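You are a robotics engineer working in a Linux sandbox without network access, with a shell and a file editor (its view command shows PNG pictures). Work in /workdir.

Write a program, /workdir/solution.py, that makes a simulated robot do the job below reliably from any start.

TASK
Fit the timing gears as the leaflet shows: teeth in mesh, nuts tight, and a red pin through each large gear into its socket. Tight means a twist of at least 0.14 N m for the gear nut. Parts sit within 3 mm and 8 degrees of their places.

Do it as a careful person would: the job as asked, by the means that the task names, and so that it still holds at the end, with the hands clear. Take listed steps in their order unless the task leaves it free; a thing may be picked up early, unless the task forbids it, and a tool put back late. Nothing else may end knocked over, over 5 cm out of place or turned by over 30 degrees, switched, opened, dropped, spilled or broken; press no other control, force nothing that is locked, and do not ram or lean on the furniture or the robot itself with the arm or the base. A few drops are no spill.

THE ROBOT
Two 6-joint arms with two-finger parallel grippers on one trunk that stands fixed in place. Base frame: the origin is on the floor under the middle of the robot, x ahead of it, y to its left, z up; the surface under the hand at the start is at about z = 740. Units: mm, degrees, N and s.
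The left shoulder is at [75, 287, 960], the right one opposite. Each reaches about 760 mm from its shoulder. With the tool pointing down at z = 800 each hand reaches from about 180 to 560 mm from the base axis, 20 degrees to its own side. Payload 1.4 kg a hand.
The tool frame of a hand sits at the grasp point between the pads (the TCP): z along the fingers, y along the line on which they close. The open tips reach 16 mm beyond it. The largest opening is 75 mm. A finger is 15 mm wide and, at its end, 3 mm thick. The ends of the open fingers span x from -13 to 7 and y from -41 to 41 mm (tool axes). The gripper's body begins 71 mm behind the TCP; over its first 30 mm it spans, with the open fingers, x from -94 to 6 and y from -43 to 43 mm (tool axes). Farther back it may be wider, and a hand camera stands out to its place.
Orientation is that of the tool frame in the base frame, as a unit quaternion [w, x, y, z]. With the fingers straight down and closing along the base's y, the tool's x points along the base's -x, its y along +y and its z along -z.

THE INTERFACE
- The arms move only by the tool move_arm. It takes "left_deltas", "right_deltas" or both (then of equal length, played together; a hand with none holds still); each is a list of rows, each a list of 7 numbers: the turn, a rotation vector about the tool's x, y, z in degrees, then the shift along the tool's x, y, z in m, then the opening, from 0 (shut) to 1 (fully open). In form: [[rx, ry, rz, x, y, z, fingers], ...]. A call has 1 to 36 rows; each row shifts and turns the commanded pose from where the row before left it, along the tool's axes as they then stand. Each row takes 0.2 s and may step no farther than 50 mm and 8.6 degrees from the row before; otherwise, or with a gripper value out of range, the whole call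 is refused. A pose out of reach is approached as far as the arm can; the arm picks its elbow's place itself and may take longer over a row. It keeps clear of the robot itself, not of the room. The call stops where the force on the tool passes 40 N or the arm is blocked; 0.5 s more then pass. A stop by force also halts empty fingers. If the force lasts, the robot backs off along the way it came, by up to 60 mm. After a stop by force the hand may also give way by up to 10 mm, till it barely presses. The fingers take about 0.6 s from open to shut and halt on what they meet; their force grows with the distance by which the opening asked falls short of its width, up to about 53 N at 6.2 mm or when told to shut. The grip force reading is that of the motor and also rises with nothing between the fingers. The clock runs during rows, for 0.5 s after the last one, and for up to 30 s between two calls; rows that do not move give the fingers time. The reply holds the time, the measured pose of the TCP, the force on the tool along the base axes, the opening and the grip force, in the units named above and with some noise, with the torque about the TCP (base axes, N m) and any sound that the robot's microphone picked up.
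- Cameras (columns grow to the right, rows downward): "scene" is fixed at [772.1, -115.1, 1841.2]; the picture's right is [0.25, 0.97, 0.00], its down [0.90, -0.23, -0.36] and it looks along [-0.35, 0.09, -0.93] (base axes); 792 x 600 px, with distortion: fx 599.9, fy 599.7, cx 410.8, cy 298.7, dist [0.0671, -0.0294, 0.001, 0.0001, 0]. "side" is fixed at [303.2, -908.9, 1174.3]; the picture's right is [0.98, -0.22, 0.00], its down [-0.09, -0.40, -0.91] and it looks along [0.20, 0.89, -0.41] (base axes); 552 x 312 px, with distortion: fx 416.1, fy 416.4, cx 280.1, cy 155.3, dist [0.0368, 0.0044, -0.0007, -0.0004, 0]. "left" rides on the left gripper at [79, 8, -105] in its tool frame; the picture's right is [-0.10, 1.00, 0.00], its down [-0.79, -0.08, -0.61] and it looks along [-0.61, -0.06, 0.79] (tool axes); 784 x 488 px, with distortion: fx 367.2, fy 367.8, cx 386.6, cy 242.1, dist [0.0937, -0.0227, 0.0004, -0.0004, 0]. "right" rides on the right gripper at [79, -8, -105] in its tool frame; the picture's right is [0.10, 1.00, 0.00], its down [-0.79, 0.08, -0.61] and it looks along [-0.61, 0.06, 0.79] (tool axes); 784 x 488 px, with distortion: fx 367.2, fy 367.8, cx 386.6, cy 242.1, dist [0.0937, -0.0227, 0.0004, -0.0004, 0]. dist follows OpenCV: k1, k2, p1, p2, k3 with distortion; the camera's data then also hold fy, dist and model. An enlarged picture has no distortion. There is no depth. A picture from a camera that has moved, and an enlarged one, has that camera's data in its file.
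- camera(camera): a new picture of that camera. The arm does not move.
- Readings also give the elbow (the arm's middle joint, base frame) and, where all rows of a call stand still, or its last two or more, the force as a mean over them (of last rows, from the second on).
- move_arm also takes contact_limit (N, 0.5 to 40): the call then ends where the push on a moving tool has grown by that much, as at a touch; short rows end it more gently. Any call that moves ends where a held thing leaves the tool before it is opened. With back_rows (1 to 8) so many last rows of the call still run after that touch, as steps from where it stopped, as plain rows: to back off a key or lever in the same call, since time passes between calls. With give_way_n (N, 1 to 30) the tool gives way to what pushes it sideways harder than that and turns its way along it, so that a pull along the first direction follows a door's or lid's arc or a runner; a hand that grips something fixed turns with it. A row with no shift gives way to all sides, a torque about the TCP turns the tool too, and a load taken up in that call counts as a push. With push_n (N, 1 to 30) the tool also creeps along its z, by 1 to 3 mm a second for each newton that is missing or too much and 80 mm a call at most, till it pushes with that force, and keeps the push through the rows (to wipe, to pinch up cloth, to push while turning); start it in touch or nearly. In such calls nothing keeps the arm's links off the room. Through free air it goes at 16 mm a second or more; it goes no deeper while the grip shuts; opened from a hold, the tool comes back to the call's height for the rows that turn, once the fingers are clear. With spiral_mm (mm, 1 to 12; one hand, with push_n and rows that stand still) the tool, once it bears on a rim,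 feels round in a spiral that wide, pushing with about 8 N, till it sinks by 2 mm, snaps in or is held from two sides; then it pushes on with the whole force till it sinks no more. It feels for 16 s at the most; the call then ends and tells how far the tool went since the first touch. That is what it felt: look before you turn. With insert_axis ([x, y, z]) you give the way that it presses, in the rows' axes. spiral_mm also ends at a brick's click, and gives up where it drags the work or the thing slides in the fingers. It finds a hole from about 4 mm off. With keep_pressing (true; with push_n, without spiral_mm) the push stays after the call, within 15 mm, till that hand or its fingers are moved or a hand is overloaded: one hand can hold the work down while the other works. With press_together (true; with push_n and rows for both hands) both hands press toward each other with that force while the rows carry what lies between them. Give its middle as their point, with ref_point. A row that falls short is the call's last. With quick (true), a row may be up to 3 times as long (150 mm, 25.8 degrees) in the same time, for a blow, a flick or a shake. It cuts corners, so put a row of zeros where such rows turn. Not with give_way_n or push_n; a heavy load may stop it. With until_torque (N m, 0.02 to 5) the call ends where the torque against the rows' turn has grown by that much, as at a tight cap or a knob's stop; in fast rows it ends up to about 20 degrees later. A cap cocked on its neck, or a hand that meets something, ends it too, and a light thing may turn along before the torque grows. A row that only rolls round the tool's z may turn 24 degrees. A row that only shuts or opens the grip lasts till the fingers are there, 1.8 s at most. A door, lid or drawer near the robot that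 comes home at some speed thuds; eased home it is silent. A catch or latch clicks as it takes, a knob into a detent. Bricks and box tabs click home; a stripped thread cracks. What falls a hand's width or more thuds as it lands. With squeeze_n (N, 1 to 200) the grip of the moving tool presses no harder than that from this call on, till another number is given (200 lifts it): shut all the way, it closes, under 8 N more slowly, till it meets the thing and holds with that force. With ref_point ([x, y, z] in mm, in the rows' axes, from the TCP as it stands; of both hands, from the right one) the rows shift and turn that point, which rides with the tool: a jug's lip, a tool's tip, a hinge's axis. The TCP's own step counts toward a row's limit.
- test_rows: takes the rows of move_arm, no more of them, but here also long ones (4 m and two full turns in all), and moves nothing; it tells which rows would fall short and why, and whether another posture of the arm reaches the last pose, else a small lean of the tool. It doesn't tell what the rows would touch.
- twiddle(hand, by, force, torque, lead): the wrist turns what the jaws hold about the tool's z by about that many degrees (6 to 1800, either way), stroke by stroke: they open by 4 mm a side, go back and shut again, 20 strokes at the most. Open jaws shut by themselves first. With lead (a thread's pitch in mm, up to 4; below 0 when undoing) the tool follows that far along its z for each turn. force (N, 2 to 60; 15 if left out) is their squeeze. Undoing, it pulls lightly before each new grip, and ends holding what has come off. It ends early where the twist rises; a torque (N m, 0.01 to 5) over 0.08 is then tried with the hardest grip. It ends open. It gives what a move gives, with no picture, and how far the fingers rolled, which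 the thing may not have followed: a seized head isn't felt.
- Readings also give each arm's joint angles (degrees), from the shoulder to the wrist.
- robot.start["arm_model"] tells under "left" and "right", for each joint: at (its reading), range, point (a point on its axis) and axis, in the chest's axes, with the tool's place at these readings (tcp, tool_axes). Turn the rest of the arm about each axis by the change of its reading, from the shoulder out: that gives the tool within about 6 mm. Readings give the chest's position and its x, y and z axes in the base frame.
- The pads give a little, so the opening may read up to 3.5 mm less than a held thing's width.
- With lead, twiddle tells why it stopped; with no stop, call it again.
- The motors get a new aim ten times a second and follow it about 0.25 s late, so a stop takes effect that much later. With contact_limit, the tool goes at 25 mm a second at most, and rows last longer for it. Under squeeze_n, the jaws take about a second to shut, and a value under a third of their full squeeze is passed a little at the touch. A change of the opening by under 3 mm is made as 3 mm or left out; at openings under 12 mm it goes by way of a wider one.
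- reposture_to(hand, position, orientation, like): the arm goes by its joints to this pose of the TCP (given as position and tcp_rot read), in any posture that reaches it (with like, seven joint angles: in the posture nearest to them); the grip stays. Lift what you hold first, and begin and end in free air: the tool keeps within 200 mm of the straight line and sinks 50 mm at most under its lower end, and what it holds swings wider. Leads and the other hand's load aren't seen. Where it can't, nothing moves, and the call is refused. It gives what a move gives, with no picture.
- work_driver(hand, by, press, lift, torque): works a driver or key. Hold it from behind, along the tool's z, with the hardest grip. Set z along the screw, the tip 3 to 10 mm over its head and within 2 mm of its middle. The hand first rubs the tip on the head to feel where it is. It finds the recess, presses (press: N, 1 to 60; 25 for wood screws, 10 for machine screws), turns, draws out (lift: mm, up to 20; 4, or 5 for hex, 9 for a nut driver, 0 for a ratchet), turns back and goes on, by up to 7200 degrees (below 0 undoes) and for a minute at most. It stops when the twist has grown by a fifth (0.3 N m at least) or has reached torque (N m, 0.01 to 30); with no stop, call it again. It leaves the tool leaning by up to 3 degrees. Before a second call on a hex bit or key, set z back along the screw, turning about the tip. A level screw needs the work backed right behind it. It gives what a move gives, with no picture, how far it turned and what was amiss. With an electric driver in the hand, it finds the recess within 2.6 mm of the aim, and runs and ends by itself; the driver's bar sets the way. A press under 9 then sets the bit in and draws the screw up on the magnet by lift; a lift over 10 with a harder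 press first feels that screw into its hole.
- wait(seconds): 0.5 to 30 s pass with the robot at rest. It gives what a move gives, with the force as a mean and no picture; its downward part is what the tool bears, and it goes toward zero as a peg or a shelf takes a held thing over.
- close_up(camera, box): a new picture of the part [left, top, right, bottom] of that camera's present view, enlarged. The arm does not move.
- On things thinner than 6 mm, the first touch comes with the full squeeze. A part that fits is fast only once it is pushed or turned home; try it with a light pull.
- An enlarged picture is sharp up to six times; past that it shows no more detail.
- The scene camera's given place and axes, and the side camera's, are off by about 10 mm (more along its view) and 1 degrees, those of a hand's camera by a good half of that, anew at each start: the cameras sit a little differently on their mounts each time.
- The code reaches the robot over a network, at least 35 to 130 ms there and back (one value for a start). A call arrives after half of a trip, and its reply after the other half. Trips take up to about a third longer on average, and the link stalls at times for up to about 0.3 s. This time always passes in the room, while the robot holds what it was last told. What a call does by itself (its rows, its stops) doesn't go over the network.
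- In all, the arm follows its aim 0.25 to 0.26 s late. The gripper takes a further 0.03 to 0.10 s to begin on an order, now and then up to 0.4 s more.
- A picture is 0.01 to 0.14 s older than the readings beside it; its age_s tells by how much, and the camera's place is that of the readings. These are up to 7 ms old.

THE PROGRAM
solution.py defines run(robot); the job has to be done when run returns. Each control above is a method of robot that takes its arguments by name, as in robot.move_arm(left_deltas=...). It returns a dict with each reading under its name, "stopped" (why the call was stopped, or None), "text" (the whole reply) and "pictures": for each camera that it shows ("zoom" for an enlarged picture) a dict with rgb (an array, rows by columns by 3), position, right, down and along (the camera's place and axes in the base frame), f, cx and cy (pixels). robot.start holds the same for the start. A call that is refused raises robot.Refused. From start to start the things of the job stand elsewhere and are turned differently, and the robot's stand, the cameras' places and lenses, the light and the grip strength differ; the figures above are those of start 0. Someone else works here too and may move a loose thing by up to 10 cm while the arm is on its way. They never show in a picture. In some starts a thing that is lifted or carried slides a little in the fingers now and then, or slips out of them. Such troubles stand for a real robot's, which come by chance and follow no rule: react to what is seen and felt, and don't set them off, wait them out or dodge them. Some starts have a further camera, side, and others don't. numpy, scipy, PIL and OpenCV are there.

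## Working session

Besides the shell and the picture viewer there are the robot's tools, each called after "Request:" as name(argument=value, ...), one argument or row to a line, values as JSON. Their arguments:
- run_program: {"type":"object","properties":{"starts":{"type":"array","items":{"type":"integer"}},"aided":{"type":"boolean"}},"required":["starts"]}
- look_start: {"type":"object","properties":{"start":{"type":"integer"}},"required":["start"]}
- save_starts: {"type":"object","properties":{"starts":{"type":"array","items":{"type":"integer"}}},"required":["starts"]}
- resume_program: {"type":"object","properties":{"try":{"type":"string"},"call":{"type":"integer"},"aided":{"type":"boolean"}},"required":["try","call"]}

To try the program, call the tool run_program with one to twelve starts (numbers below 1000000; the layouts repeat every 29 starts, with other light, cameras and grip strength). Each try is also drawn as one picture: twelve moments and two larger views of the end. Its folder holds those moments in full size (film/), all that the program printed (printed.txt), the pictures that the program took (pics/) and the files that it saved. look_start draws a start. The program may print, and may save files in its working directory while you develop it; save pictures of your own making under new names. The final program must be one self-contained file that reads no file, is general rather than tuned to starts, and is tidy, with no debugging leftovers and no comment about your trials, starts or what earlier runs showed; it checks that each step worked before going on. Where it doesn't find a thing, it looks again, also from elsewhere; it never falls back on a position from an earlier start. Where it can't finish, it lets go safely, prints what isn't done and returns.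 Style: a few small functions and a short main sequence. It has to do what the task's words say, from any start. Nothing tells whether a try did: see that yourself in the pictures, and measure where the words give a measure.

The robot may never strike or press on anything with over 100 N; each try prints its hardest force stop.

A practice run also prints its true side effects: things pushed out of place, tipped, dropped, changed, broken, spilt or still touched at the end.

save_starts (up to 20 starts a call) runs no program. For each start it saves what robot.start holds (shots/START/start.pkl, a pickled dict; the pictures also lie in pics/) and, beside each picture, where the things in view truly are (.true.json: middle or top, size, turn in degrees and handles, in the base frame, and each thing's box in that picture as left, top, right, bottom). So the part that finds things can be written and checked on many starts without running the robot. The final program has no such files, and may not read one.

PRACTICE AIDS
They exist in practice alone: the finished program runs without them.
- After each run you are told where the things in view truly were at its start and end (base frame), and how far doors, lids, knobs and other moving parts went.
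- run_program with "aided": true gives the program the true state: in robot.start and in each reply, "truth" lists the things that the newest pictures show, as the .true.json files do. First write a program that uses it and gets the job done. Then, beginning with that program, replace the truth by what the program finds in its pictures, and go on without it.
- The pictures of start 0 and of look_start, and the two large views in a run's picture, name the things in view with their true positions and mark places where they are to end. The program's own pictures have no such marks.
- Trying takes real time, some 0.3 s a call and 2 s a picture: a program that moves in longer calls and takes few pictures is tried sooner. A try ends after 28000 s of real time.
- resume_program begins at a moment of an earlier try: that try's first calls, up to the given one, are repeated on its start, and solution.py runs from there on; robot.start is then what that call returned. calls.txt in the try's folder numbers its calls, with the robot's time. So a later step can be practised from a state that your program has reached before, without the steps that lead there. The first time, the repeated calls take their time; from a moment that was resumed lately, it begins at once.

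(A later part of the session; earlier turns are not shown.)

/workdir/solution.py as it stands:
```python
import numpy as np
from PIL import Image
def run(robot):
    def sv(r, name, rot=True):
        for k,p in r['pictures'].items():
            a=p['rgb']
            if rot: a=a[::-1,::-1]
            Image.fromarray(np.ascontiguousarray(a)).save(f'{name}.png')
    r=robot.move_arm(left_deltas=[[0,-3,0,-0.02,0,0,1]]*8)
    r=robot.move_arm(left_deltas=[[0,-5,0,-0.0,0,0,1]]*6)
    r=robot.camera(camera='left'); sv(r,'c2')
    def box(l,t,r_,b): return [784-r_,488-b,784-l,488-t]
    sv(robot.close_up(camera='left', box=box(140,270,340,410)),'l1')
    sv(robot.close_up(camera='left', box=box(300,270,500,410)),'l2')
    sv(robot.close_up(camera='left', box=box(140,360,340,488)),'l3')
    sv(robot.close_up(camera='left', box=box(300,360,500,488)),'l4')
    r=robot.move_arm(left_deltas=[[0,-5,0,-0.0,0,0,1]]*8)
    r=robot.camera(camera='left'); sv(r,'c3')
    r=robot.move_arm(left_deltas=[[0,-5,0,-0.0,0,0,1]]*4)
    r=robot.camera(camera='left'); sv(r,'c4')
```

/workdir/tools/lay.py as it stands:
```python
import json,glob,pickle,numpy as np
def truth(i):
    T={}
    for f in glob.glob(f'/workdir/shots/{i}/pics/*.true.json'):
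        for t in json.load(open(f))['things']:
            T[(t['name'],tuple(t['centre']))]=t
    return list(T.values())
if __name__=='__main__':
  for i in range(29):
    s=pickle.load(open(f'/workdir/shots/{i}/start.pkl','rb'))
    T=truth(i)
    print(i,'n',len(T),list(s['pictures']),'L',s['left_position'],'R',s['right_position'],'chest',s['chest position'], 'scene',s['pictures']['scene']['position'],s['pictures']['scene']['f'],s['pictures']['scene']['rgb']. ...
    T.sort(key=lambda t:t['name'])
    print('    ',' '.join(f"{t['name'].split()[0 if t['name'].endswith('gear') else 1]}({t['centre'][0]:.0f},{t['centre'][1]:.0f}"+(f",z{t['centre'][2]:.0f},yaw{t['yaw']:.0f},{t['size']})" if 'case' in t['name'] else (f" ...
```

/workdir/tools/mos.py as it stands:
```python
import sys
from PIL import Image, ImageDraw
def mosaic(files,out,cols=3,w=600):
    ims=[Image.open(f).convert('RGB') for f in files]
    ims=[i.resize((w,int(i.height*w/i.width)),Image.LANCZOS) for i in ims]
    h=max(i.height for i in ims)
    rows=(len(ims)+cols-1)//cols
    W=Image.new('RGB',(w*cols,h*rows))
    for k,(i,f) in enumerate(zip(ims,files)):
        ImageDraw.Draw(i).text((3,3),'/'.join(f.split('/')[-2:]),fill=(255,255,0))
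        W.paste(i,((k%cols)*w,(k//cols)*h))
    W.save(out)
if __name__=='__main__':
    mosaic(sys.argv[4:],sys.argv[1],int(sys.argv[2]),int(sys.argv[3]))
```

```bash
cd /workdir; python3 - <<'EOF'
import sys; sys.path.insert(0,'tools')
from lay import *
for i in range(29):
    for t in truth(i):
        if 'washer' in t['name'] and (t['tilt']!=0 or t['centre'][2]!=754 or abs(t['yaw']+90)>0.5): print(i,t)
        elif 'washer' not in t['name'] and t['tilt']!=0: print(i,t)
EOF
python3 - <<'EOF'
from PIL import Image
ims=[Image.open(f'/workdir/shots/{i}/pics/000_scene.png').resize((528,400)) for i in [12,13,14,15,17,18,20,21,23,24,26,27]]
W=Image.new('RGB',(528*4,400*3))
for i,im in enumerate(ims): W.paste(im,((i%4)*528,(i//4)*400))
W.save('/workdir/pics/m1.png')
EOF
```

```text
1 {'name': 'gear washer', 'centre': [515.0, -382.0, 754.0], 'size': [28.0, 28.0, 4.0], 'yaw': -92.0, 'tilt': 0, 'foot_top_z': [752.0, 756.0], 'box': [33, 332, 63, 349]}
5 {'name': 'gear washer', 'centre': [416.0, -365.0, 753.0], 'size': [28.0, 28.0, 4.0], 'yaw': -86.0, 'tilt': 31, 'foot_top_z': [742.0, 764.0], 'box': [18, 259, 59, 282]}
7 {'name': 'gear washer', 'centre': [566.0, -161.0, 754.0], 'size': [28.0, 28.0, 4.0], 'yaw': -95.0, 'tilt': 0, 'foot_top_z': [752.0, 756.0], 'box': [148, 342, 170, 358]}
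8 {'name': 'gear washer', 'centre': [466.0, -312.0, 754.0], 'size': [28.0, 28.0, 4.0], 'yaw': -94.0, 'tilt': 0, 'foot_top_z': [752.0, 756.0], 'box': [44, 267, 79, 289]}
8 {'name': 'gear washer', 'centre': [466.0, -476.0, 754.0], 'size': [28.0, 28.0, 4.0], 'yaw': -89.0, 'tilt': 0, 'foot_top_z': [752.0, 756.0]}
12 {'name': 'gear washer', 'centre': [416.0, -319.0, 754.0], 'size': [28.0, 28.0, 4.0], 'yaw': -91.0, 'tilt': 0, 'foot_top_z': [752.0, 756.0], 'box': [29, 250, 64, 271]}
12 {'name': 'gear washer', 'centre': [416.0, -440.0, 754.0], 'size': [28.0, 28.0, 4.0], 'yaw': -87.0, 'tilt': 0, 'foot_top_z': [752.0, 756.0]}
13 {'name': 'gear washer', 'centre': [415.0, -159.0, 754.0], 'size': [28.0, 28.0, 4.0], 'yaw': -93.0, 'tilt': 0, 'foot_top_z': [752.0, 756.0], 'box': [173, 232, 201, 253]}
15 {'name': 'gear washer', 'centre': [465.0, -268.0, 754.0], 'size': [28.0, 28.0, 4.0], 'yaw': -89.0, 'tilt': 0, 'foot_top_z': [752.0, 756.0]}
18 {'name': 'gear washer', 'centre': [467.0, -129.0, 753.0], 'size': [28.0, 28.0, 4.0], 'yaw': -93.0, 'tilt': 30, 'foot_top_z': [742.0, 764.0], 'box': [159, 241, 184, 262]}
18 {'name': 'gear washer', 'centre': [464.0, -279.0, 754.0], 'size': [28.0, 28.0, 4.0], 'yaw': -94.0, 'tilt': 0, 'foot_top_z': [752.0, 756.0], 'box': [9, 246, 44, 268]}
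19 {'name': 'gear washer', 'centre': [515.0, -436.0, 754.0], 'size': [28.0, 28.0, 4.0], 'yaw': -89.0, 'tilt': 0, 'foot_top_z': [752.0, 756.0], 'box': [-25, 352, 5, 371]}
20 {'name': 'gear washer', 'centre': [467.0, -416.0, 753.0], 'size': [28.0, 28.0, 4.0], 'yaw': -85.0, 'tilt': 31, 'foot_top_z': [741.0, 764.0], 'box': [6, 311, 42, 330]}
21 {'name': 'gear washer', 'centre': [514.0, -280.0, 754.0], 'size': [28.0, 28.0, 4.0], 'yaw': -88.0, 'tilt': 0, 'foot_top_z': [752.0, 756.0]}
21 {'name': 'gear washer', 'centre': [515.0, -374.0, 754.0], 'size': [28.0, 28.0, 4.0], 'yaw': -91.0, 'tilt': 2, 'foot_top_z': [751.0, 757.0]}
23 {'name': 'timing pin', 'centre': [639.0, -343.0, 747.0], 'size': [14.0, 14.0, 52.0], 'yaw': -10.0, 'tilt': 90, 'foot_top_z': [739.0, 755.0], 'box': [96, 345, 112, 351]}
26 {'name': 'gear washer', 'centre': [364.0, -340.0, 754.0], 'size': [28.0, 28.0, 4.0], 'yaw': -89.0, 'tilt': 0, 'foot_top_z': [752.0, 756.0]}
```

View /workdir/pics/m1.png

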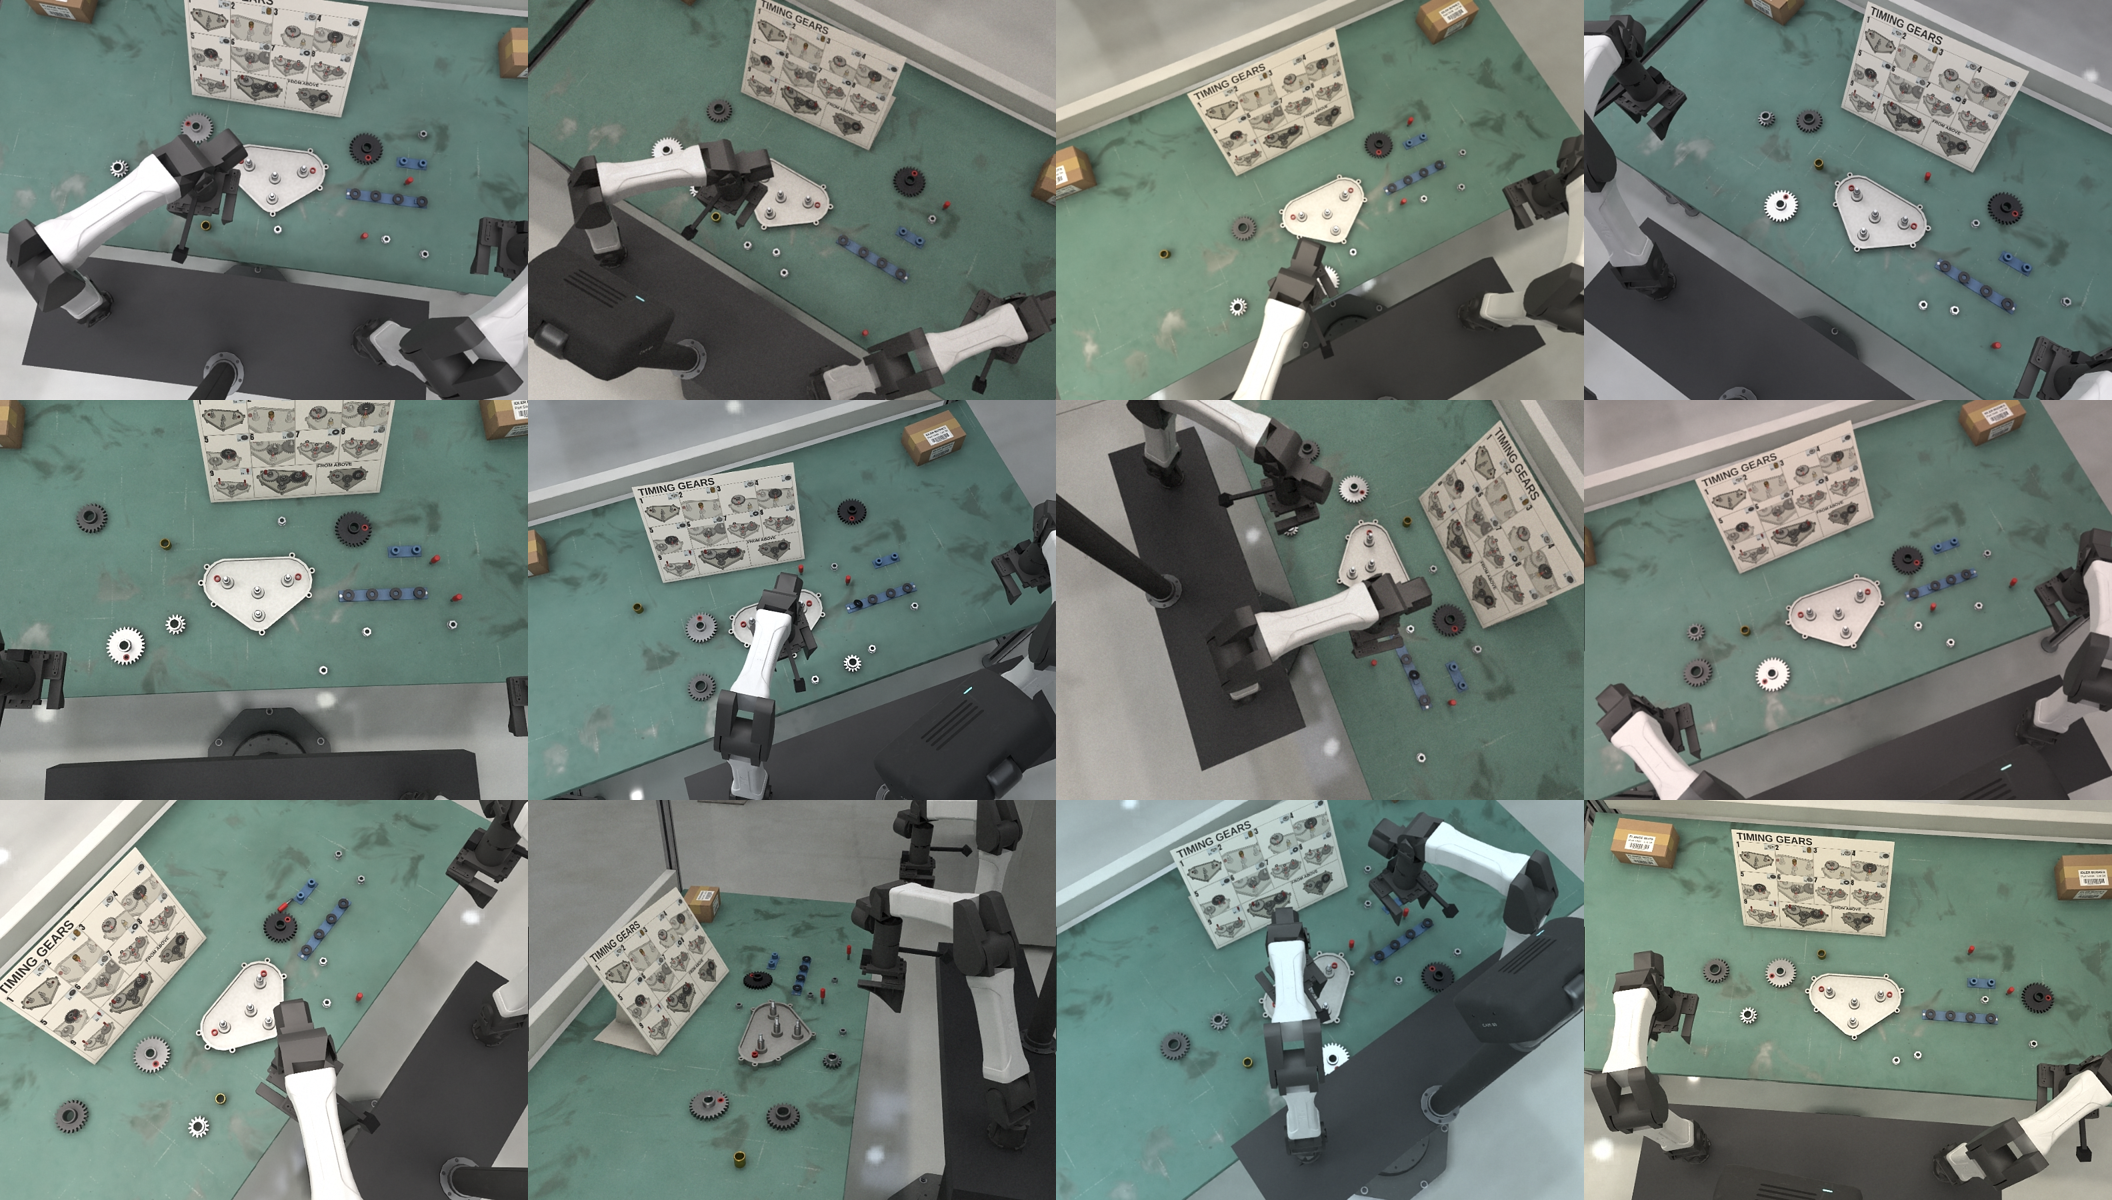

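```bash
mkdir -p /workdir/dev; cd /workdir; cat > dev/kin.py <<'EOF'
import numpy as np
from scipy.spatial.transform import Rotation as Rot

def rot(axis, deg):
    return Rot.from_rotvec(np.radians(deg) * np.asarray(axis, float)).as_matrix()
X, Y, Z = np.eye(3)
SIDE = {'left': 1, 'right': -1}
LIM = np.array([[-148, 173], [-88, 118], [2, 175], [-88, 88], [2, 178], [-118, 118]], float)

def fk(hand, q):
    """q: six joint readings in degrees."""
    s = -SIDE[hand]
    R = rot(Z, s * q[0]); p = np.array([60., 300 * SIDE[hand], 960]) + R @ [20, 0, 0]
    pts = [p]
    R = R @ rot(Y, q[1]); p = p + R @ [0, 0, 264]; pts.append(p)
    R = R @ rot(Y, q[2]); p = p + R @ [-60, 0, 245]; pts.append(p)
    R = R @ rot(Y, q[3]); p = p + R @ [0, 0, 74.1]; pts.append(p)
    R = R @ rot(X, s * (q[4] - 90)) @ rot(Z, s * q[5])
    p = p + R @ [44, 0, 166.2]
    return p, R, pts

def ik(hand, p, R):
    s = -SIDE[hand]
    w = p - R @ [44, 0, 166.2] - [60., 300 * SIDE[hand], 960]
    a1 = np.arctan2(w[1], w[0])
    M = rot(Z, -np.degrees(a1)) @ R
    pitch, a5, a6 = Rot.from_matrix(M).as_euler('YXZ')
    pitch = pitch % (2 * np.pi)
    r = np.hypot(w[0], w[1]) - 20 - 74.1 * np.sin(pitch); z = w[2] - 74.1 * np.cos(pitch)
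    d = np.hypot(r, z); l1, l2 = 264., np.hypot(245, 60)
    if d >= l1 + l2: return None
    bend = np.arccos((d * d - l1 * l1 - l2 * l2) / (2 * l1 * l2))
    a2 = np.arctan2(r, z) - np.arctan2(l2 * np.sin(bend), l1 + l2 * np.cos(bend))
    a3 = bend + np.arctan2(60, 245)
    return np.degrees([s * a1, a2, a3, pitch - a2 - a3, s * a5 + np.pi / 2, s * a6])

def quat2R(q): return Rot.from_quat([q[1], q[2], q[3], q[0]]).as_matrix()
def q6(r, hand):
    q = r[hand + '_joint angles']; return np.array(q[:2] + q[3:])
if __name__ == '__main__':
    import pickle
    for i in [0, 1, 2, 13, 15, 27]:
        s = pickle.load(open(f'/workdir/shots/{i}/start.pkl', 'rb'))
        for h in SIDE:
            q = np.array(s['arm_model'][h]['at']); q = np.delete(q, 2)
            p, R, _ = fk(h, q)
            Rm = quat2R(s[h + '_tcp_rot'])
            print(h, (p - s[h + '_position']).round(2), Rot.from_matrix(R.T @ Rm).as_rotvec(degrees=True).round(2), (ik(h, np.array(s[h + '_position']), Rm) - q).round(2))
EOF
python3 dev/kin.py
```

```text
left [ 0.17 -0.07  0.02] [-0.02 -0.03  0.02] [ 0.03 -0.04  0.06 -0.02  0.03  0.01]
right [-0.11  0.08 -0.03] [-0.06 -0.03  0.05] [-0.05 -0.03  0.02 -0.04 -0.05  0.  ]
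left [ 0.01 -0.06  0.01] [ 0.06 -0.1   0.06] [ 0.01 -0.11  0.13 -0.13  0.03 -0.05]
right [ 0.03  0.19 -0.07] [ 0.05 -0.    0.  ] [-0.01 -0.01 -0.   -0.02  0.03 -0.01]
left [-0.25 -0.06 -0.  ] [-0.02  0.05 -0.01] [ 0.02  0.1  -0.1   0.05  0.03  0.03]
right [0.05 0.1  0.03] [-0.03  0.04 -0.07] [-0.02  0.03 -0.02  0.04 -0.02 -0.09]
left [-0.07  0.2   0.05] [-0.06  0.05  0.09] [ 0.03  0.12 -0.13  0.08  0.01 -0.06]
right [0.1  0.12 0.1 ] [-0.05  0.07  0.04] [-0.02  0.09 -0.09  0.09  0.01  0.01]
left [-0.12 -0.02  0.11] [ 0.03 -0.01 -0.  ] [-0.01  0.03 -0.02 -0.   -0.03 -0.  ]
right [0.23 0.02 0.03] [ 0.03 -0.    0.06] [-0.02 -0.05  0.06 -0.03  0.02  0.04]
left [-0.03  0.07 -0.21] [-0.01 -0.05 -0.04] [ 0.01 -0.05 -0.    0.   -0.    0.04]
right [-0.12 -0.08 -0.1 ] [-0.    0.01 -0.  ] [ 0.03  0.01 -0.03  0.03  0.    0.03]
```

```bash
cd /workdir; cat > dev/base0.py <<'EOF'
import pickle, time
LOG = []
class Rec:
    def __init__(s, robot): s.r = robot; s.start = robot.start; s.Refused = robot.Refused; s.tag = ''
    def __getattr__(s, name):
        f = getattr(s.r, name)
        def g(**k):
            t = time.time(); r = f(**k)
            LOG.append((name, s.tag, k, r, time.time() - t)); return r
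        return g
def dump(robot):
    pickle.dump((robot.start, LOG), open('log.pkl', 'wb'))

def pose_of(yaw, pitch=0):
    return rot(Z, yaw) @ rot(Y, 180 - pitch)
class Arm:
    def __init__(s, robot, hand):
        s.robot, s.hand = robot, hand
        s.take(robot.start); s.cp, s.cR = s.p.copy(), s.R.copy(); s.grip = robot.start[hand + '_width'] / 75
    def take(s, r):
        s.r = r; h = s.hand
        s.p, s.R = np.array(r[h + '_position']), quat2R(r[h + '_tcp_rot'])
        s.f = np.array(r[h + '_wrist_force']); s.w = r[h + '_width']; s.q = q6(r, h)
    def rows(s, p, R, grip=None, step=30, astep=8, n=None):
        g = s.grip if grip is None else grip
        rv = Rot.from_matrix(s.cR.T @ R).as_rotvec(degrees=True); d = np.asarray(p, float) - s.cp
        n = n or int(max(1, np.ceil(np.linalg.norm(d) / step), np.ceil(np.linalg.norm(rv) / astep)))
        out = []; Rk = s.cR; dR = Rot.from_rotvec(rv / n, degrees=True).as_matrix()
        for k in range(n):
            out.append([*map(float, rv / n), *map(float, Rk.T @ d / n / 1000), float(g)]); Rk = Rk @ dR
        s.cp, s.cR, s.grip = np.array(p, float), R, g
        return out
    def go(s, p, R=None, grip=None, step=30, astep=8, still=0, n=None, **kw):
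        rows = s.rows(p, s.cR if R is None else R, grip, step, astep, n)
        rows += [[0, 0, 0, 0, 0, 0, rows[-1][6]]] * still
        for i in range(0, len(rows), 36):
            r = s.robot.move_arm(**{s.hand + '_deltas': rows[i:i + 36]}, **kw); s.take(r)
        return r
    def rep(s, tag=''):
        print(tag, 't', s.r['t'], 'cmd', s.cp.round(1), 'err', (s.p - s.cp).round(1), 'rerr', Rot.from_matrix(s.R @ s.cR.T).as_rotvec(degrees=True).round(2), 'F', s.f, 'w', s.w, s.r['stopped'], 'q', s.q)
EOF
cat > dev/e1.py <<'EOF'
def run(robot):
    robot = Rec(robot)
    try:
        L = Arm(robot, 'left'); Rr = Arm(robot, 'right')
        L.go([420, 52, 900], pose_of(0)); L.rep('a')
        for i in range(3): L.go(L.cp); L.rep('still')
        robot.camera(camera='left')
        for d in [(1,0,0)]*6+[(-1,0,0)]*8+[(0,1,0)]*6+[(0,-1,0)]*8+[(0,0,-1)]*6+[(0,0,1)]*8:
            L.go(L.cp + d); L.rep(str(d))
        k=0
        for p, yaw, pit in [([440,52,860],0,0),([470,52,830],0,0),([470,52,830],-45,0),([470,52,830],-90,0),([470,52,830],45,0),([470,52,830],-30,25),([470,52,830],-30,45),([500,120,900],-30,-15),([440,52,1000],-30,-10)]:
            L.go(p, pose_of(yaw, pit), still=2); L.rep('view')
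            robot.tag='v%d'%k; k+=1
            robot.camera(camera='left')
            robot.close_up(camera='left', box=[190,80,590,330])
        L.go([440,52,900], pose_of(-30, 0))
        for g in [1, 0.6, 0.4, 0.25, 0]:
            L.go(L.cp, grip=g, still=3); L.rep('grip')
            robot.tag='g%g'%g
            robot.close_up(camera='left', box=[250,120,530,295])
        print(L.r['text'])
    finally:
        dump(robot)
        print([(l[0], round(l[4], 2)) for l in LOG])
EOF
cat > tools/build.sh <<'EOF'
#!/bin/bash
cd /workdir/dev; (sed '/^if __name__/,$d' kin.py; cat base0.py "$@") > ../solution.py
EOF
chmod +x tools/build.sh; tools/build.sh e1.py
```

```text
(no output)
```

Request:
run_program(
  starts=[0],
  aided=true,
)

```text
start 0: the program ran to its end; ended at 73 s after 85 calls; force stops 0; side effects: none; picture: runs/006_start0/film.png
truly, at the start (base frame, mm): idler bush middle [323.0, 100.0, 752.0], turned 169.0 degrees; idler gear middle [454.0, 524.0, 752.0], turned 163.0 degrees; gear washer middle [465.0, -166.0, 754.0], turned -90.0 degrees; crank gear middle [344.0, 425.0, 752.0], turned -1.0 degrees; gear washer middle [465.0, -222.0, 754.0], turned -90.0 degrees; cam gear middle [501.0, 278.0, 752.0], turned 61.0 degrees; gear washer middle [465.0, -278.0, 754.0], turned -90.0 degrees; pump gear middle [591.0, -187.0, 752.0], turned -115.0 degrees; gear washer middle [465.0, -334.0, 754.0], turned -90.0 degrees; timing pin middle [699.0, -402.0, 766.0], turned -101.0 degrees; timing pin middle [396.0, -121.0, 766.0], turned 157.0 degrees; gear nut middle [359.0, -167.0, 746.0], turned 82.0 degrees; gear nut middle [407.0, -268.0, 746.0], turned 20.0 degrees; gear nut middle [703.0, -186.0, 746.0], turned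 102.0 degrees; gear nut middle [425.0, -386.0, 746.0], turned 141.0 degrees; timing case middle [475.0, 52.0, 771.0], turned -90.0 degrees
truly, at the end (base frame, mm): idler bush middle [323.0, 100.0, 752.0], turned 169.0 degrees; idler gear middle [454.0, 524.0, 752.0], turned 163.0 degrees; gear washer middle [465.0, -166.0, 754.0], turned -90.0 degrees; crank gear middle [344.0, 425.0, 752.0], turned -1.0 degrees; gear washer middle [465.0, -222.0, 754.0], turned -90.0 degrees; cam gear middle [501.0, 278.0, 752.0], turned 61.0 degrees; gear washer middle [465.0, -278.0, 754.0], turned -90.0 degrees; pump gear middle [591.0, -187.0, 752.0], turned -115.0 degrees; gear washer middle [465.0, -334.0, 754.0], turned -90.0 degrees; timing pin middle [699.0, -402.0, 766.0], turned -101.0 degrees; timing pin middle [396.0, -121.0, 766.0], turned 157.0 degrees; gear nut middle [359.0, -167.0, 746.0], turned 82.0 degrees; gear nut middle [407.0, -268.0, 746.0], turned 20.0 degrees; gear nut middle [703.0, -186.0, 746.0], turned 102.0 degrees; gear nut middle [425.0, -386.0, 746.0], turned 141.0 degrees; timing case middle [475.0, 52.0, 771.0], turned -90.0 degrees
8 91.6  5.7]
t: 73.0
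left_position: [431.5, 31.5, 871.3]
left_tcp_rot: [0.144, 0.255, 0.955, -0.039]
left_wrist_force: [0.1, -0.6, -0.3]
left_mean force: [0.68, -0.27, -0.14]
left_ft_torque: [0.02, 0.0, -0.01]
left_width: 0.0
left_finger_force: 40.9
left_joint angles: [35.9, 38.1, 0.0, 77.9, 46.8, 91.6, 5.7]
left_elbow: [208.1, 193.0, 1168.0]
right_position: [331.1, -214.7, 957.7]
right_tcp_rot: [0.0, 0.001, 1.0, 0.0]
right_wrist_force: [-0.1, 0.9, 0.5]
right_mean force: [0.23, -0.03, 0.14]
right_ft_torque: [0.0, 0.0, 0.0]
right_width: 75.0
right_finger_force: 0.1
right_joint angles: [15.1, 12.0, 0.0, 96.3, 71.7, 89.9, 15.2]
right_elbow: [131.9, -279.9, 1218.1]
left joints allow a turn about the tool's z of: [120.0, -110.0]
chest position: [0.1, 0.1, 960.0]
chest axes: [[1.0, 0.0, 0.0], [0.0, 1.0, 0.0], [0.0, 0.0, 1.0]]
[('move_arm', 0.91), ('move_arm', 0.37), ('move_arm', 0.38), ('move_arm', 0.37), ('camera', 0.74), ('move_arm', 0.39), ('move_arm', 0.63), ('move_arm', 0.41), ('move_arm', 0.41), ('move_arm', 0.4), ('move_arm', 0.4), ('move_arm', 0.42), ('move_arm', 0.7), ('move_arm', 0.4), ('move_arm', 0.4), ('move_arm', 0.41), ('move_arm', 0.39), ('move_arm', 0.41), ('move_arm', 0.64), ('move_arm', 0.37), ('move_arm', 0.38), ('move_arm', 0.37), ('move_arm', 0.37), ('move_arm', 0.36), ('move_arm', 0.64), ('move_arm', 0.38), ('move_arm', 0.38), ('move_arm', 0.36), ('move_arm', 0.37), ('move_arm', 0.36), ('move_arm', 0.36), ('move_arm', 0.69), ('move_arm', 0.35), ('move_arm', 0.36), ('move_arm', 0.37), ('move_arm', 0.38), ('move_arm', 0.36), ('move_arm', 0.62), ('move_arm', 0.36), ('move_arm', 0.37), ('move_arm', 0.38), ('move_arm', 0.38), ('move_arm', 0.4), ('move_arm', 0.65), ('move_arm', 0.39), ('move_arm', 0.38), ('move_arm', 0.4), ('move_arm', 0.63), ('camera', 0.75), ('close_up', 0.64),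 ('move_arm', 0.84), ('camera', 0.72), ('close_up', 0.59), ('move_arm', 1.04), ('camera', 0.74), ('close_up', 0.61), ('move_arm', 1.0), ('camera', 1.01), ('close_up', 0.62), ('move_arm', 1.98), ('camera', 0.75), ('close_up', 0.67), ('move_arm', 1.3), ('camera', 0.95), ('close_up', 0.58), ('move_arm', 0.71), ('camera', 0.71), ('close_up', 0.58), ('move_arm', 0.86), ('camera', 0.7), ('close_up', 0.58), ('move_arm', 0.9), ('camera', 0.93), ('close_up', 0.55), ('move_arm', 0.67), ('move_arm', 0.62), ('close_up', 0.62), ('move_arm', 0.69), ('close_up', 0.73), ('move_arm', 0.96), ('close_up', 0.6), ('move_arm', 0.7), ('close_up', 0.63), ('move_arm', 0.64), ('close_up', 0.81)]
```

```bash
cd /workdir; cut -c1-170 runs/006_start0/printed.txt
```

```text
a t 2.0 cmd [420.  52. 900.] err [-1.3  0.6  1. ] rerr [-0.11 -0.23 -0.  ] F [-3.9  2.  -0.1] w 75.0 None q [31.6 49.1 52.6 78.  90.1 31.6]
still t 2.9 cmd [420.  52. 900.] err [-1.   0.6  1.1] rerr [-0.11 -0.34 -0.  ] F [-1.1  0.9 -0.7] w 75.0 None q [31.6 49.1 52.6 78.  90.1 31.6]
still t 3.7 cmd [420.  52. 900.] err [-1.   0.5  1.1] rerr [-0.11 -0.34 -0.  ] F [-2.   1.4 -0.8] w 75.0 None q [31.6 49.1 52.6 78.  90.1 31.6]
still t 4.5 cmd [420.  52. 900.] err [-0.9  0.5  1.1] rerr [-0.11 -0.34 -0.  ] F [-1.3  1.  -0.9] w 75.0 None q [31.6 49.1 52.6 78.  90.1 31.6]
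(1, 0, 0) t 5.5 cmd [421.  52. 900.] err [-0.2 -0.6  0.4] rerr [-0.11 -0.34 -0.  ] F [-1.3  0.8  0.6] w 75.0 None q [31.6 49.8 51.7 78.3 90.1 31.6]
(1, 0, 0) t 6.4 cmd [422.  52. 900.] err [-0.4 -0.4  0.8] rerr [-0.11 -0.34 -0.  ] F [-1.4  0.5 -0.5] w 75.0 None q [31.5 50.  51.2 78.5 90.1 31.5]
(1, 0, 0) t 7.2 cmd [423.  52. 900.] err [-0.4 -0.4  1.1] rerr [-0.11 -0.34 -0.  ] F [-0.5  0.7  0.3] w 75.0 None q [31.5 50.2 50.6 78.8 90.1 31.4]
(1, 0, 0) t 8.0 cmd [424.  52. 900.] err [-0.5 -0.3  1.7] rerr [-0.11 -0.34 -0.11] F [-0.5  1.8 -0.3] w 75.0 None q [31.4 50.6 49.9 79.1 90.1 31.3]
(1, 0, 0) t 8.9 cmd [425.  52. 900.] err [-0.2 -0.5  0.6] rerr [-0.11 -0.34 -0.  ] F [-5.   2.1 -0.5] w 75.0 None q [31.3 51.1 49.1 79.5 90.1 31.3]
(1, 0, 0) t 9.7 cmd [426.  52. 900.] err [-0.3 -1.2 -0.1] rerr [-0.11 -0.34 -0.  ] F [-1.1  0.3 -0.4] w 75.0 None q [31.3 51.4 48.8 79.5 90.1 31.3]
(-1, 0, 0) t 10.6 cmd [425.  52. 900.] err [ 0.8 -1.2  0. ] rerr [-0.11 -0.34 -0.  ] F [-1.2  1.1  0.3] w 75.0 None q [31.3 51.3 48.8 79.4 90.1 31.3]
(-1, 0, 0) t 11.4 cmd [424.  52. 900.] err [ 0.6 -1.2  0.2] rerr [ 0.   -0.23 -0.11] F [-0.2 -1.1 -0.1] w 75.0 None q [31.4 51.3 48.9 79.6 90.1 31.3]
(-1, 0, 0) t 12.3 cmd [423.  52. 900.] err [ 1.8 -0.9  0.2] rerr [ 0.   -0.23  0.  ] F [0.1 0.4 0.2] w 75.0 None q [31.4 51.3 48.9 79.6 90.1 31.3]
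(-1, 0, 0) t 13.1 cmd [422.  52. 900.] err [ 0.6  0.2 -2.3] rerr [ 0.23  0.23 -0.11] F [ 1.5 -1.2  0.4] w 75.0 None q [31.4 51.2 49.8 79.3 90.1 31.3]
(-1, 0, 0) t 13.9 cmd [421.  52. 900.] err [ 0.5  1.  -2.7] rerr [ 0.34  0.23 -0.11] F [ 0.9 -0.5  0.7] w 75.0 None q [31.4 50.8 50.6 79.  90.1 31.3]
(-1, 0, 0) t 14.8 cmd [420.  52. 900.] err [ 0.2  1.  -3.3] rerr [ 0.34  0.23 -0.11] F [1.8 0.5 0.3] w 75.0 None q [31.5 50.4 51.4 78.6 90.1 31.3]
(-1, 0, 0) t 15.6 cmd [419.  52. 900.] err [ 0.7  2.  -2.9] rerr [ 0.34  0.23 -0.11] F [-1.5  1.  -1. ] w 75.0 None q [31.4 50.  52.  78.4 90.1 31.3]
(-1, 0, 0) t 16.4 cmd [418.  52. 900.] err [ 0.7  1.1 -2.8] rerr [ 0.34  0.23 -0.23] F [ 0.8 -0.7  0.1] w 75.0 None q [31.6 49.9 52.2 78.3 90.1 31.4]
(0, 1, 0) t 17.3 cmd [418.  53. 900.] err [ 0.8  0.1 -2.5] rerr [ 0.34  0.23 -0.23] F [ 1.5  0.  -0.3] w 75.0 None q [31.6 49.9 52.2 78.3 90.1 31.4]
(0, 1, 0) t 18.1 cmd [418.  54. 900.] err [ 0.2  0.2 -2.1] rerr [ 0.34  0.23 -0.11] F [ 4.  -0.6  0.4] w 75.0 None q [31.5 49.5 52.7 78.1 90.1 31.3]
(0, 1, 0) t 19.0 cmd [418.  55. 900.] err [ 0.3 -0.4 -2.2] rerr [ 0.34  0.23 -0.11] F [1.  0.  0.3] w 75.0 None q [31.4 49.5 52.8 78.1 90.1 31.3]
(0, 1, 0) t 19.8 cmd [418.  56. 900.] err [-0.1 -0.3 -2.7] rerr [0.34 0.23 0.  ] F [ 0.9 -1.3  0.1] w 75.0 None q [31.3 49.2 53.4 77.8 90.1 31.3]
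(0, 1, 0) t 20.6 cmd [418.  57. 900.] err [-0.7 -0.5 -3. ] rerr [0.34 0.23 0.  ] F [-0.8 -0.1 -0.1] w 75.0 None q [31.3 49.  54.  77.5 90.1 31.3]
(0, 1, 0) t 21.5 cmd [418.  58. 900.] err [-0.5 -1.3 -3. ] rerr [0.34 0.23 0.  ] F [0.1 0.2 0. ] w 75.0 None q [31.2 49.  54.  77.5 90.1 31.3]
(0, -1, 0) t 22.3 cmd [418.  57. 900.] err [-0.2 -0.2 -3.2] rerr [0.34 0.23 0.  ] F [ 1.  -1.2 -0.3] w 75.0 None q [31.2 49.  54.  77.4 90.1 31.2]
(0, -1, 0) t 23.1 cmd [418.  56. 900.] err [-0.8 -0.6 -3.1] rerr [ 0.34  0.23 -0.11] F [ 1.2 -1.4 -0.2] w 75.0 None q [31.4 48.9 54.  77.4 90.1 31.3]
(0, -1, 0) t 24.0 cmd [418.  55. 900.] err [-0.8  1.  -3.2] rerr [ 0.34  0.23 -0.11] F [0.5 0.9 0.9] w 75.0 None q [31.3 49.  54.  77.5 90.1 31.3]
(0, -1, 0) t 24.8 cmd [418.  54. 900.] err [-0.1  0.3 -1.7] rerr [ 0.11  0.   -0.23] F [ 3.4 -2.2  0.5] w 75.0 None q [31.5 48.9 53.7 77.5 90.1 31.3]
(0, -1, 0) t 25.6 cmd [418.  53. 900.] err [-0.6  1.4 -1.8] rerr [ 0.23  0.11 -0.23] F [ 0.2  0.6 -0.1] w 75.0 None q [31.5 49.  53.6 77.6 90.1 31.3]
(0, -1, 0) t 26.5 cmd [418.  52. 900.] err [-0.6  2.2 -1.9] rerr [ 0.23  0.11 -0.23] F [ 0.6  1.  -0.5] w 75.0 None q [31.5 49.  53.6 77.5 90.1 31.4]
(0, -1, 0) t 27.5 cmd [418.  51. 900.] err [-0.1  2.8 -0.6] rerr [ 0.11 -0.11 -0.23] F [-1.1  1.3  0. ] w 75.0 None q [31.5 49.  53.2 77.7 90.1 31.4]
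(0, -1, 0) t 28.3 cmd [418.  50. 900.] err [0.6 1.9 0.5] rerr [ 0.   -0.23 -0.23] F [-1.   0.5  0.9] w 75.0 None q [31.7 49.3 52.4 78.1 90.1 31.5]
(0, 0, -1) t 29.2 cmd [418.  50. 899.] err [0.7 1.9 1.6] rerr [-0.11 -0.23 -0.23] F [-0.2  1.9  1.6] w 75.0 None q [31.7 49.3 52.4 78.1 90.1 31.5]
(0, 0, -1) t 30.0 cmd [418.  50. 898.] err [1.5 1.5 2.2] rerr [-0.11 -0.34 -0.23] F [1.4 0.  0.1] w 75.0 None q [31.7 49.4 52.4 77.9 90.1 31.5]
(0, 0, -1) t 30.8 cmd [418.  50. 897.] err [1.2 1.3 2.7] rerr [ 0.   -0.23 -0.23] F [-0.9  0.7 -0.1] w 75.0 None q [31.7 49.5 52.4 77.9 90.1 31.6]
(0, 0, -1) t 31.7 cmd [418.  50. 896.] err [0.9 1.6 2.3] rerr [ 0.   -0.11 -0.23] F [-0.9  0.3  0. ] w 75.0 None q [31.7 49.5 52.7 77.7 90.1 31.6]
(0, 0, -1) t 32.5 cmd [418.  50. 895.] err [1.5 0.9 2.8] rerr [-0.11 -0.34 -0.11] F [0.5 0.  0.8] w 75.0 None q [31.7 49.5 52.8 77.4 90.1 31.6]
(0, 0, -1) t 33.3 cmd [418.  50. 894.] err [1.5 1.1 2.8] rerr [-0.11 -0.34 -0.11] F [ 1.1 -0.2  1. ] w 75.0 None q [31.7 49.4 53.  77.2 90.1 31.6]
(0, 0, 1) t 34.2 cmd [418.  50. 895.] err [1.4 1.1 1.9] rerr [-0.11 -0.34 -0.11] F [-0.8 -0.7 -0.5] w 75.0 None q [31.7 49.4 53.  77.2 90.1 31.6]
(0, 0, 1) t 35.0 cmd [418.  50. 896.] err [0.8 0.9 0.9] rerr [ 0.   -0.23 -0.11] F [-2.1  0.3 -0.5] w 75.0 None q [31.8 49.5 53.  77.4 90.1 31.7]
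(0, 0, 1) t 35.9 cmd [418.  50. 897.] err [0.5 1.1 0.4] rerr [ 0.   -0.23 -0.11] F [-0.6  0.8 -1. ] w 75.0 None q [31.8 49.4 52.9 77.5 90.1 31.6]
(0, 0, 1) t 36.8 cmd [418.  50. 898.] err [0.9 0.8 1.6] rerr [ 0.   -0.23 -0.11] F [-1.7  0.6 -1. ] w 75.0 None q [31.8 49.5 52.3 78.  90.1 31.7]
(0, 0, 1) t 37.6 cmd [418.  50. 899.] err [0.7 0.8 1. ] rerr [ 0.   -0.23 -0.11] F [ 1.6  0.3 -0.4] w 75.0 None q [31.8 49.4 52.4 78.  90.1 31.7]
(0, 0, 1) t 38.5 cmd [418.  50. 900.] err [0.8 1.  1.2] rerr [ 0.   -0.11 -0.11] F [-0.3  1.5 -0.2] w 75.0 None q [31.8 49.6 51.9 78.5 90.1 31.6]
(0, 0, 1) t 39.3 cmd [418.  50. 901.] err [0.9 0.9 0.3] rerr [ 0.   -0.23 -0.11] F [-0.8  0.5  0.3] w 75.0 None q [31.8 49.6 51.9 78.5 90.1 31.6]
(0, 0, 1) t 40.1 cmd [418.  50. 902.] err [0.6 0.8 0.1] rerr [ 0.   -0.23 -0.11] F [-0.1  0.8 -0.4] w 75.0 None q [31.8 49.5 51.7 78.6 90.1 31.7]
view t 41.5 cmd [440.  52. 860.] err [-2.   1.9 -0.2] rerr [0.23 0.23 0.11] F [-1.6  1.  -0.1] w 75.0 None q [30.3 55.6 50.3 74.5 90.1 30.3]
view t 43.3 cmd [470.  52. 830.] err [ 3.  -2.6  5.1] rerr [-0.34 -0.8   0.11] F [-0.3  0.2  0.6] w 75.0 None q [28.8 68.9 30.1 80.2 90.1 28.8]
view t 45.8 cmd [470.  52. 830.] err [ 0.7  1.  -1.8] rerr [0.19 0.17 0.33] F [ 0.3 -0.1  0.4] w 75.0 None q [ 32.2  73.7  22.3  84.3  90.  -12.5]
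view t 48.4 cmd [470.  52. 830.] err [ 0.   1.2 -3.3] rerr [0.32 0.32 0.32] F [ 0.8 -0.9 -0.6] w 75.0 None q [ 35.4  61.9  45.8  72.7  90.1 -54.3]
view t 53.1 cmd [470.  52. 830.] err [-0.8  0.  -2.8] rerr [ 0.19  0.45 -0.44] F [ 1.9 -1.6  0.4] w 75.0 None q [26.2 57.8 53.6 69.1 89.9 70.8]
view t 56.4 cmd [470.  52. 830.] err [ 0.3  1.4 -3.4] rerr [0.39 0.18 0.65] F [ 1.4 -1.2 -0.3] w 75.0 None q [31.2 39.3 87.9 28.1 91.   1.5]
view t 58.3 cmd [470.  52. 830.] err [ 0.3 -0.4 -2.2] rerr [-0.2   0.42  0.15] F [ 0.1  0.5 -0.3] w 75.0 None q [ 31.3  29.  114.7  -8.5  90.8   1.3]
view t 60.4 cmd [500. 120. 900.] err [-11.5 -19.  -19.7] rerr [ -8.27 -14.57   0.08] F [-1.5  0.3  0.4] w 75.0 None q [25.3 67.6 22.2 88.4 89.9 -4.6]
view t 62.7 cmd [ 440.   52. 1000.] err [-34.5  -4.5 -36.8] rerr [ -8.45 -14.37  -0.29] F [-2.9  2.3 -1.4] w 75.0 None q [35.8 41.9 50.2 81.2 90.6  5.4]
grip t 65.9 cmd [440.  52. 900.] err [ -7.6 -21.  -28. ] rerr [ -8.87 -14.89   0.1 ] F [ 0.7 -1.3  0.3] w 75.0 None q [35.9 38.2 77.6 47.  91.6  5.7]
grip t 67.7 cmd [440.  52. 900.] err [ -7.8 -20.6 -27.8] rerr [ -8.73 -14.81   0.1 ] F [-0.6  0.3  0.1] w 45.0 None q [35.8 38.3 77.5 47.1 91.5  5.7]
grip t 69.5 cmd [440.  52. 900.] err [ -7.9 -20.7 -28.7] rerr [ -8.9 -15.    0.1] F [0.8 0.2 0.7] w 30.0 None q [35.9 38.1 77.9 46.6 91.6  5.7]
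grip t 71.2 cmd [440.  52. 900.] err [ -8.6 -20.1 -28.8] rerr [ -8.7 -14.7   0.1] F [ 0.1 -0.3  0.4] w 19.0 None q [35.8 38.2 77.9 46.9 91.6  5.7]
grip t 73.0 cmd [440.  52. 900.] err [ -8.5 -20.5 -28.7] rerr [ -8.62 -14.84   0.1 ] F [ 0.1 -0.6 -0.3] w 0.0 None q [35.9 38.1 77.9 46.8 91.6  5.7]
t: 73.0
left_position: [431.5, 31.5, 871.3]
left_tcp_rot: [0.144, 0.255, 0.955, -0.039]
left_wrist_force: [0.1, -0.6, -0.3]
left_mean force: [0.68, -0.27, -0.14]
left_ft_torque: [0.02, 0.0, -0.01]
left_width: 0.0
left_finger_force: 40.9
left_joint angles: [35.9, 38.1, 0.0, 77.9, 46.8, 91.6, 5.7]
left_elbow: [208.1, 193.0, 1168.0]
right_position: [331.1, -214.7, 957.7]
right_tcp_rot: [0.0, 0.001, 1.0, 0.0]
right_wrist_force: [-0.1, 0.9, 0.5]
right_mean force: [0.23, -0.03, 0.14]
right_ft_torque: [0.0, 0.0, 0.0]
right_width: 75.0
right_finger_force: 0.1
right_joint angles: [15.1, 12.0, 0.0, 96.3, 71.7, 89.9, 15.2]
right_elbow: [131.9, -279.9, 1218.1]
left joints allow a turn about the tool's z of: [120.0, -110.0]
chest position: [0.1, 0.1, 960.0]
chest axes: [[1.0, 0.0, 0.0], [0.0, 1.0, 0.0], [0.0, 0.0, 1.0]]
[('move_arm', 0.91), ('move_arm', 0.37), ('move_arm', 0.38), ('move_arm', 0.37), ('camera', 0.74), ('move_arm', 0.39), ('move_arm', 0.63), ('move_arm', 0.41), ('move_arm'
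```

```bash
cd /workdir; ls runs/006_start0/pics | grep png | tr '\n' ' '; R=runs/006_start0/pics; python3 tools/mos.py pics/a.png 3 660 $R/049_left.png $R/052_left.png $R/055_left.png $R/058_left.png $R/064_left.png $R/067_left.png $R/053_zoom.png $R/065_zoom.png $R/077_zoom.png $R/081_zoom.png $R/083_zoom.png $R/085_zoom.png
```

```text
000_left.png 000_right.png 000_scene.png 000_side.png 005_left.png 056_left.png 057_zoom.png 060_left.png 061_zoom.png 063_left.png 064_zoom.png 067_left.png 068_zoom.png 070_left.png 071_zoom.png 074_left.png 075_zoom.png 077_left.png 078_zoom.png 080_left.png 081_zoom.png 084_left.png 085_zoom.png 088_zoom.png 090_zoom.png 093_zoom.png 095_zoom.png 098_zoom.png Traceback (most recent call last):
  File "/workdir/tools/mos.py", line 14, in <module>
    mosaic(sys.argv[4:],sys.argv[1],int(sys.argv[2]),int(sys.argv[3]))
    ~~~~~~^^^^^^^^^^^^^^^^^^^^^^^^^^^^^^^^^^^^^^^^^^^^^^^^^^^^^^^^^^^^
  File "/workdir/tools/mos.py", line 4, in mosaic
    ims=[Image.open(f).convert('RGB') for f in files]
         ~~~~~~~~~~^^^
    fp = builtins.open(filename, "rb")
FileNotFoundError: [Errno 2] No such file or directory: 'runs/006_start0/pics/049_left.png'
```

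View /workdir/pics/a.png

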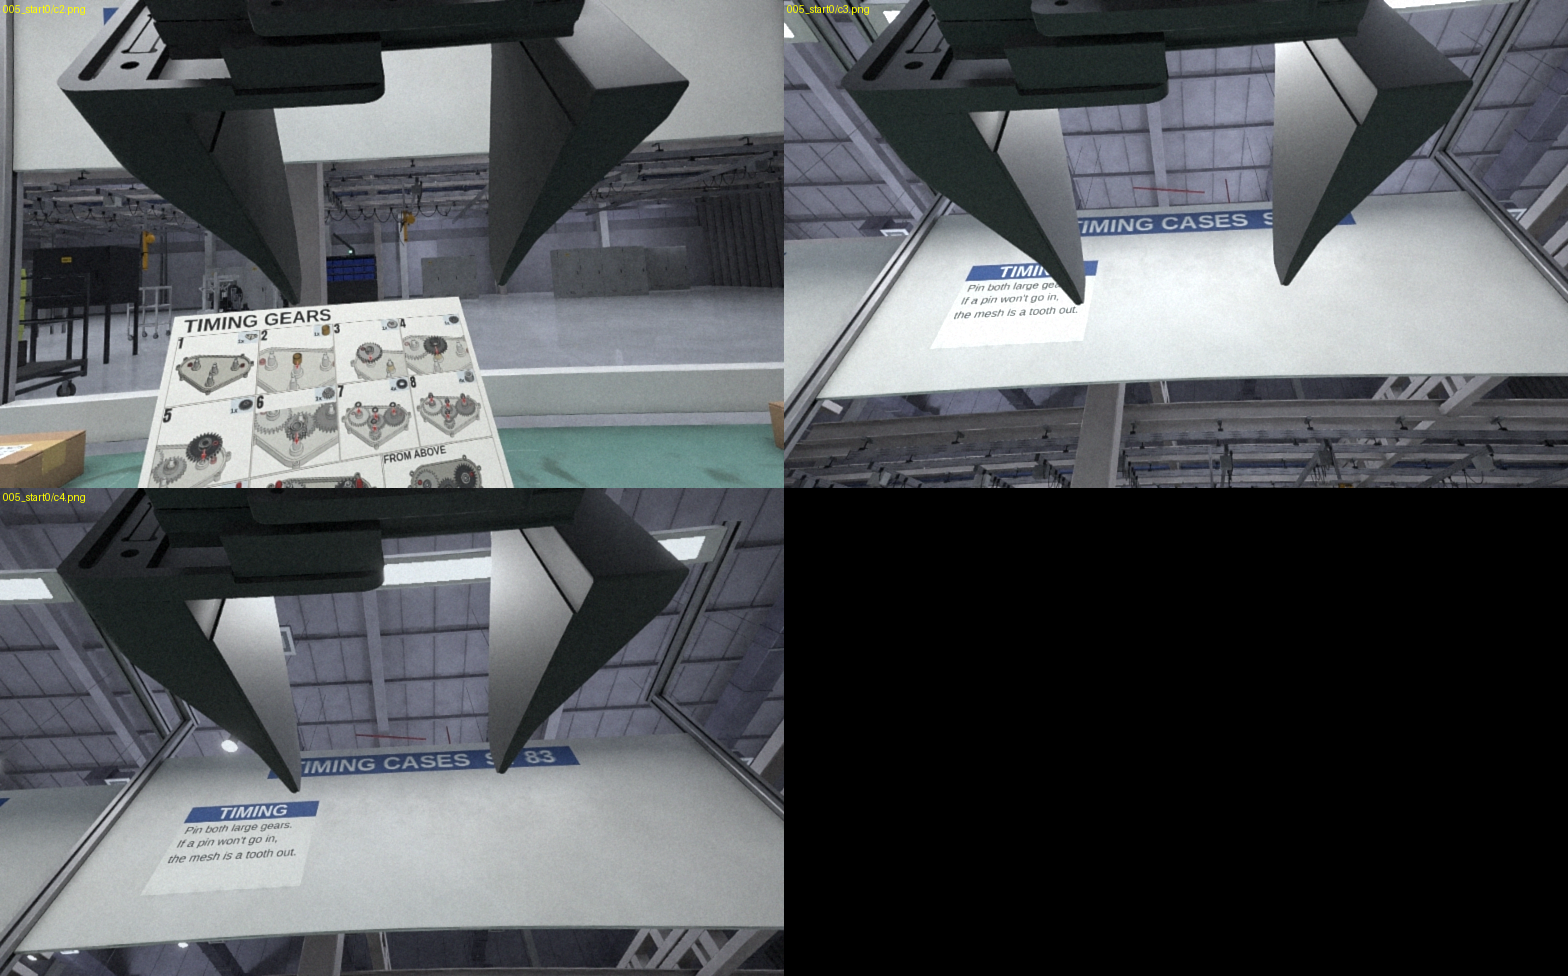

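```bash
cd /workdir; R=runs/006_start0/pics; python3 tools/mos.py pics/a.png 3 660 $R/056_left.png $R/060_left.png $R/063_left.png $R/067_left.png $R/074_left.png $R/077_left.png $R/061_zoom.png $R/075_zoom.png $R/088_zoom.png $R/093_zoom.png $R/095_zoom.png $R/098_zoom.png; python3 - <<'EOF'
import pickle
s,L=pickle.load(open('/workdir/runs/006_start0/log.pkl','rb'))
for l in L:
    if l[0]=='move_arm' and len(l[3]['text'].split('\n'))>0:
        x=[t for t in l[3]['text'].split('\n') if not t.startswith(('left_','right_','chest','t:','left joints'))]
        if x: print(l[3]['t'],x)
print(L[-1][3].keys(), L[-1][3]['text'], L[4][3].keys())
EOF
```

```text
60.4 ['left hand out of reach, approached as far as the arm can: row 6 (row 6: joint 4 at its end (1 is at the shoulder); short by 4.0 mm and 2.0 degrees)']
dict_keys(['stopped', 'text', '2.82 times; it has an f, cx and cy of its own', 'truth', 'pictures']) 2.82 times; it has an f, cx and cy of its own dict_keys(['stopped', 'text', 'taken', 'truth', 'pictures'])
```

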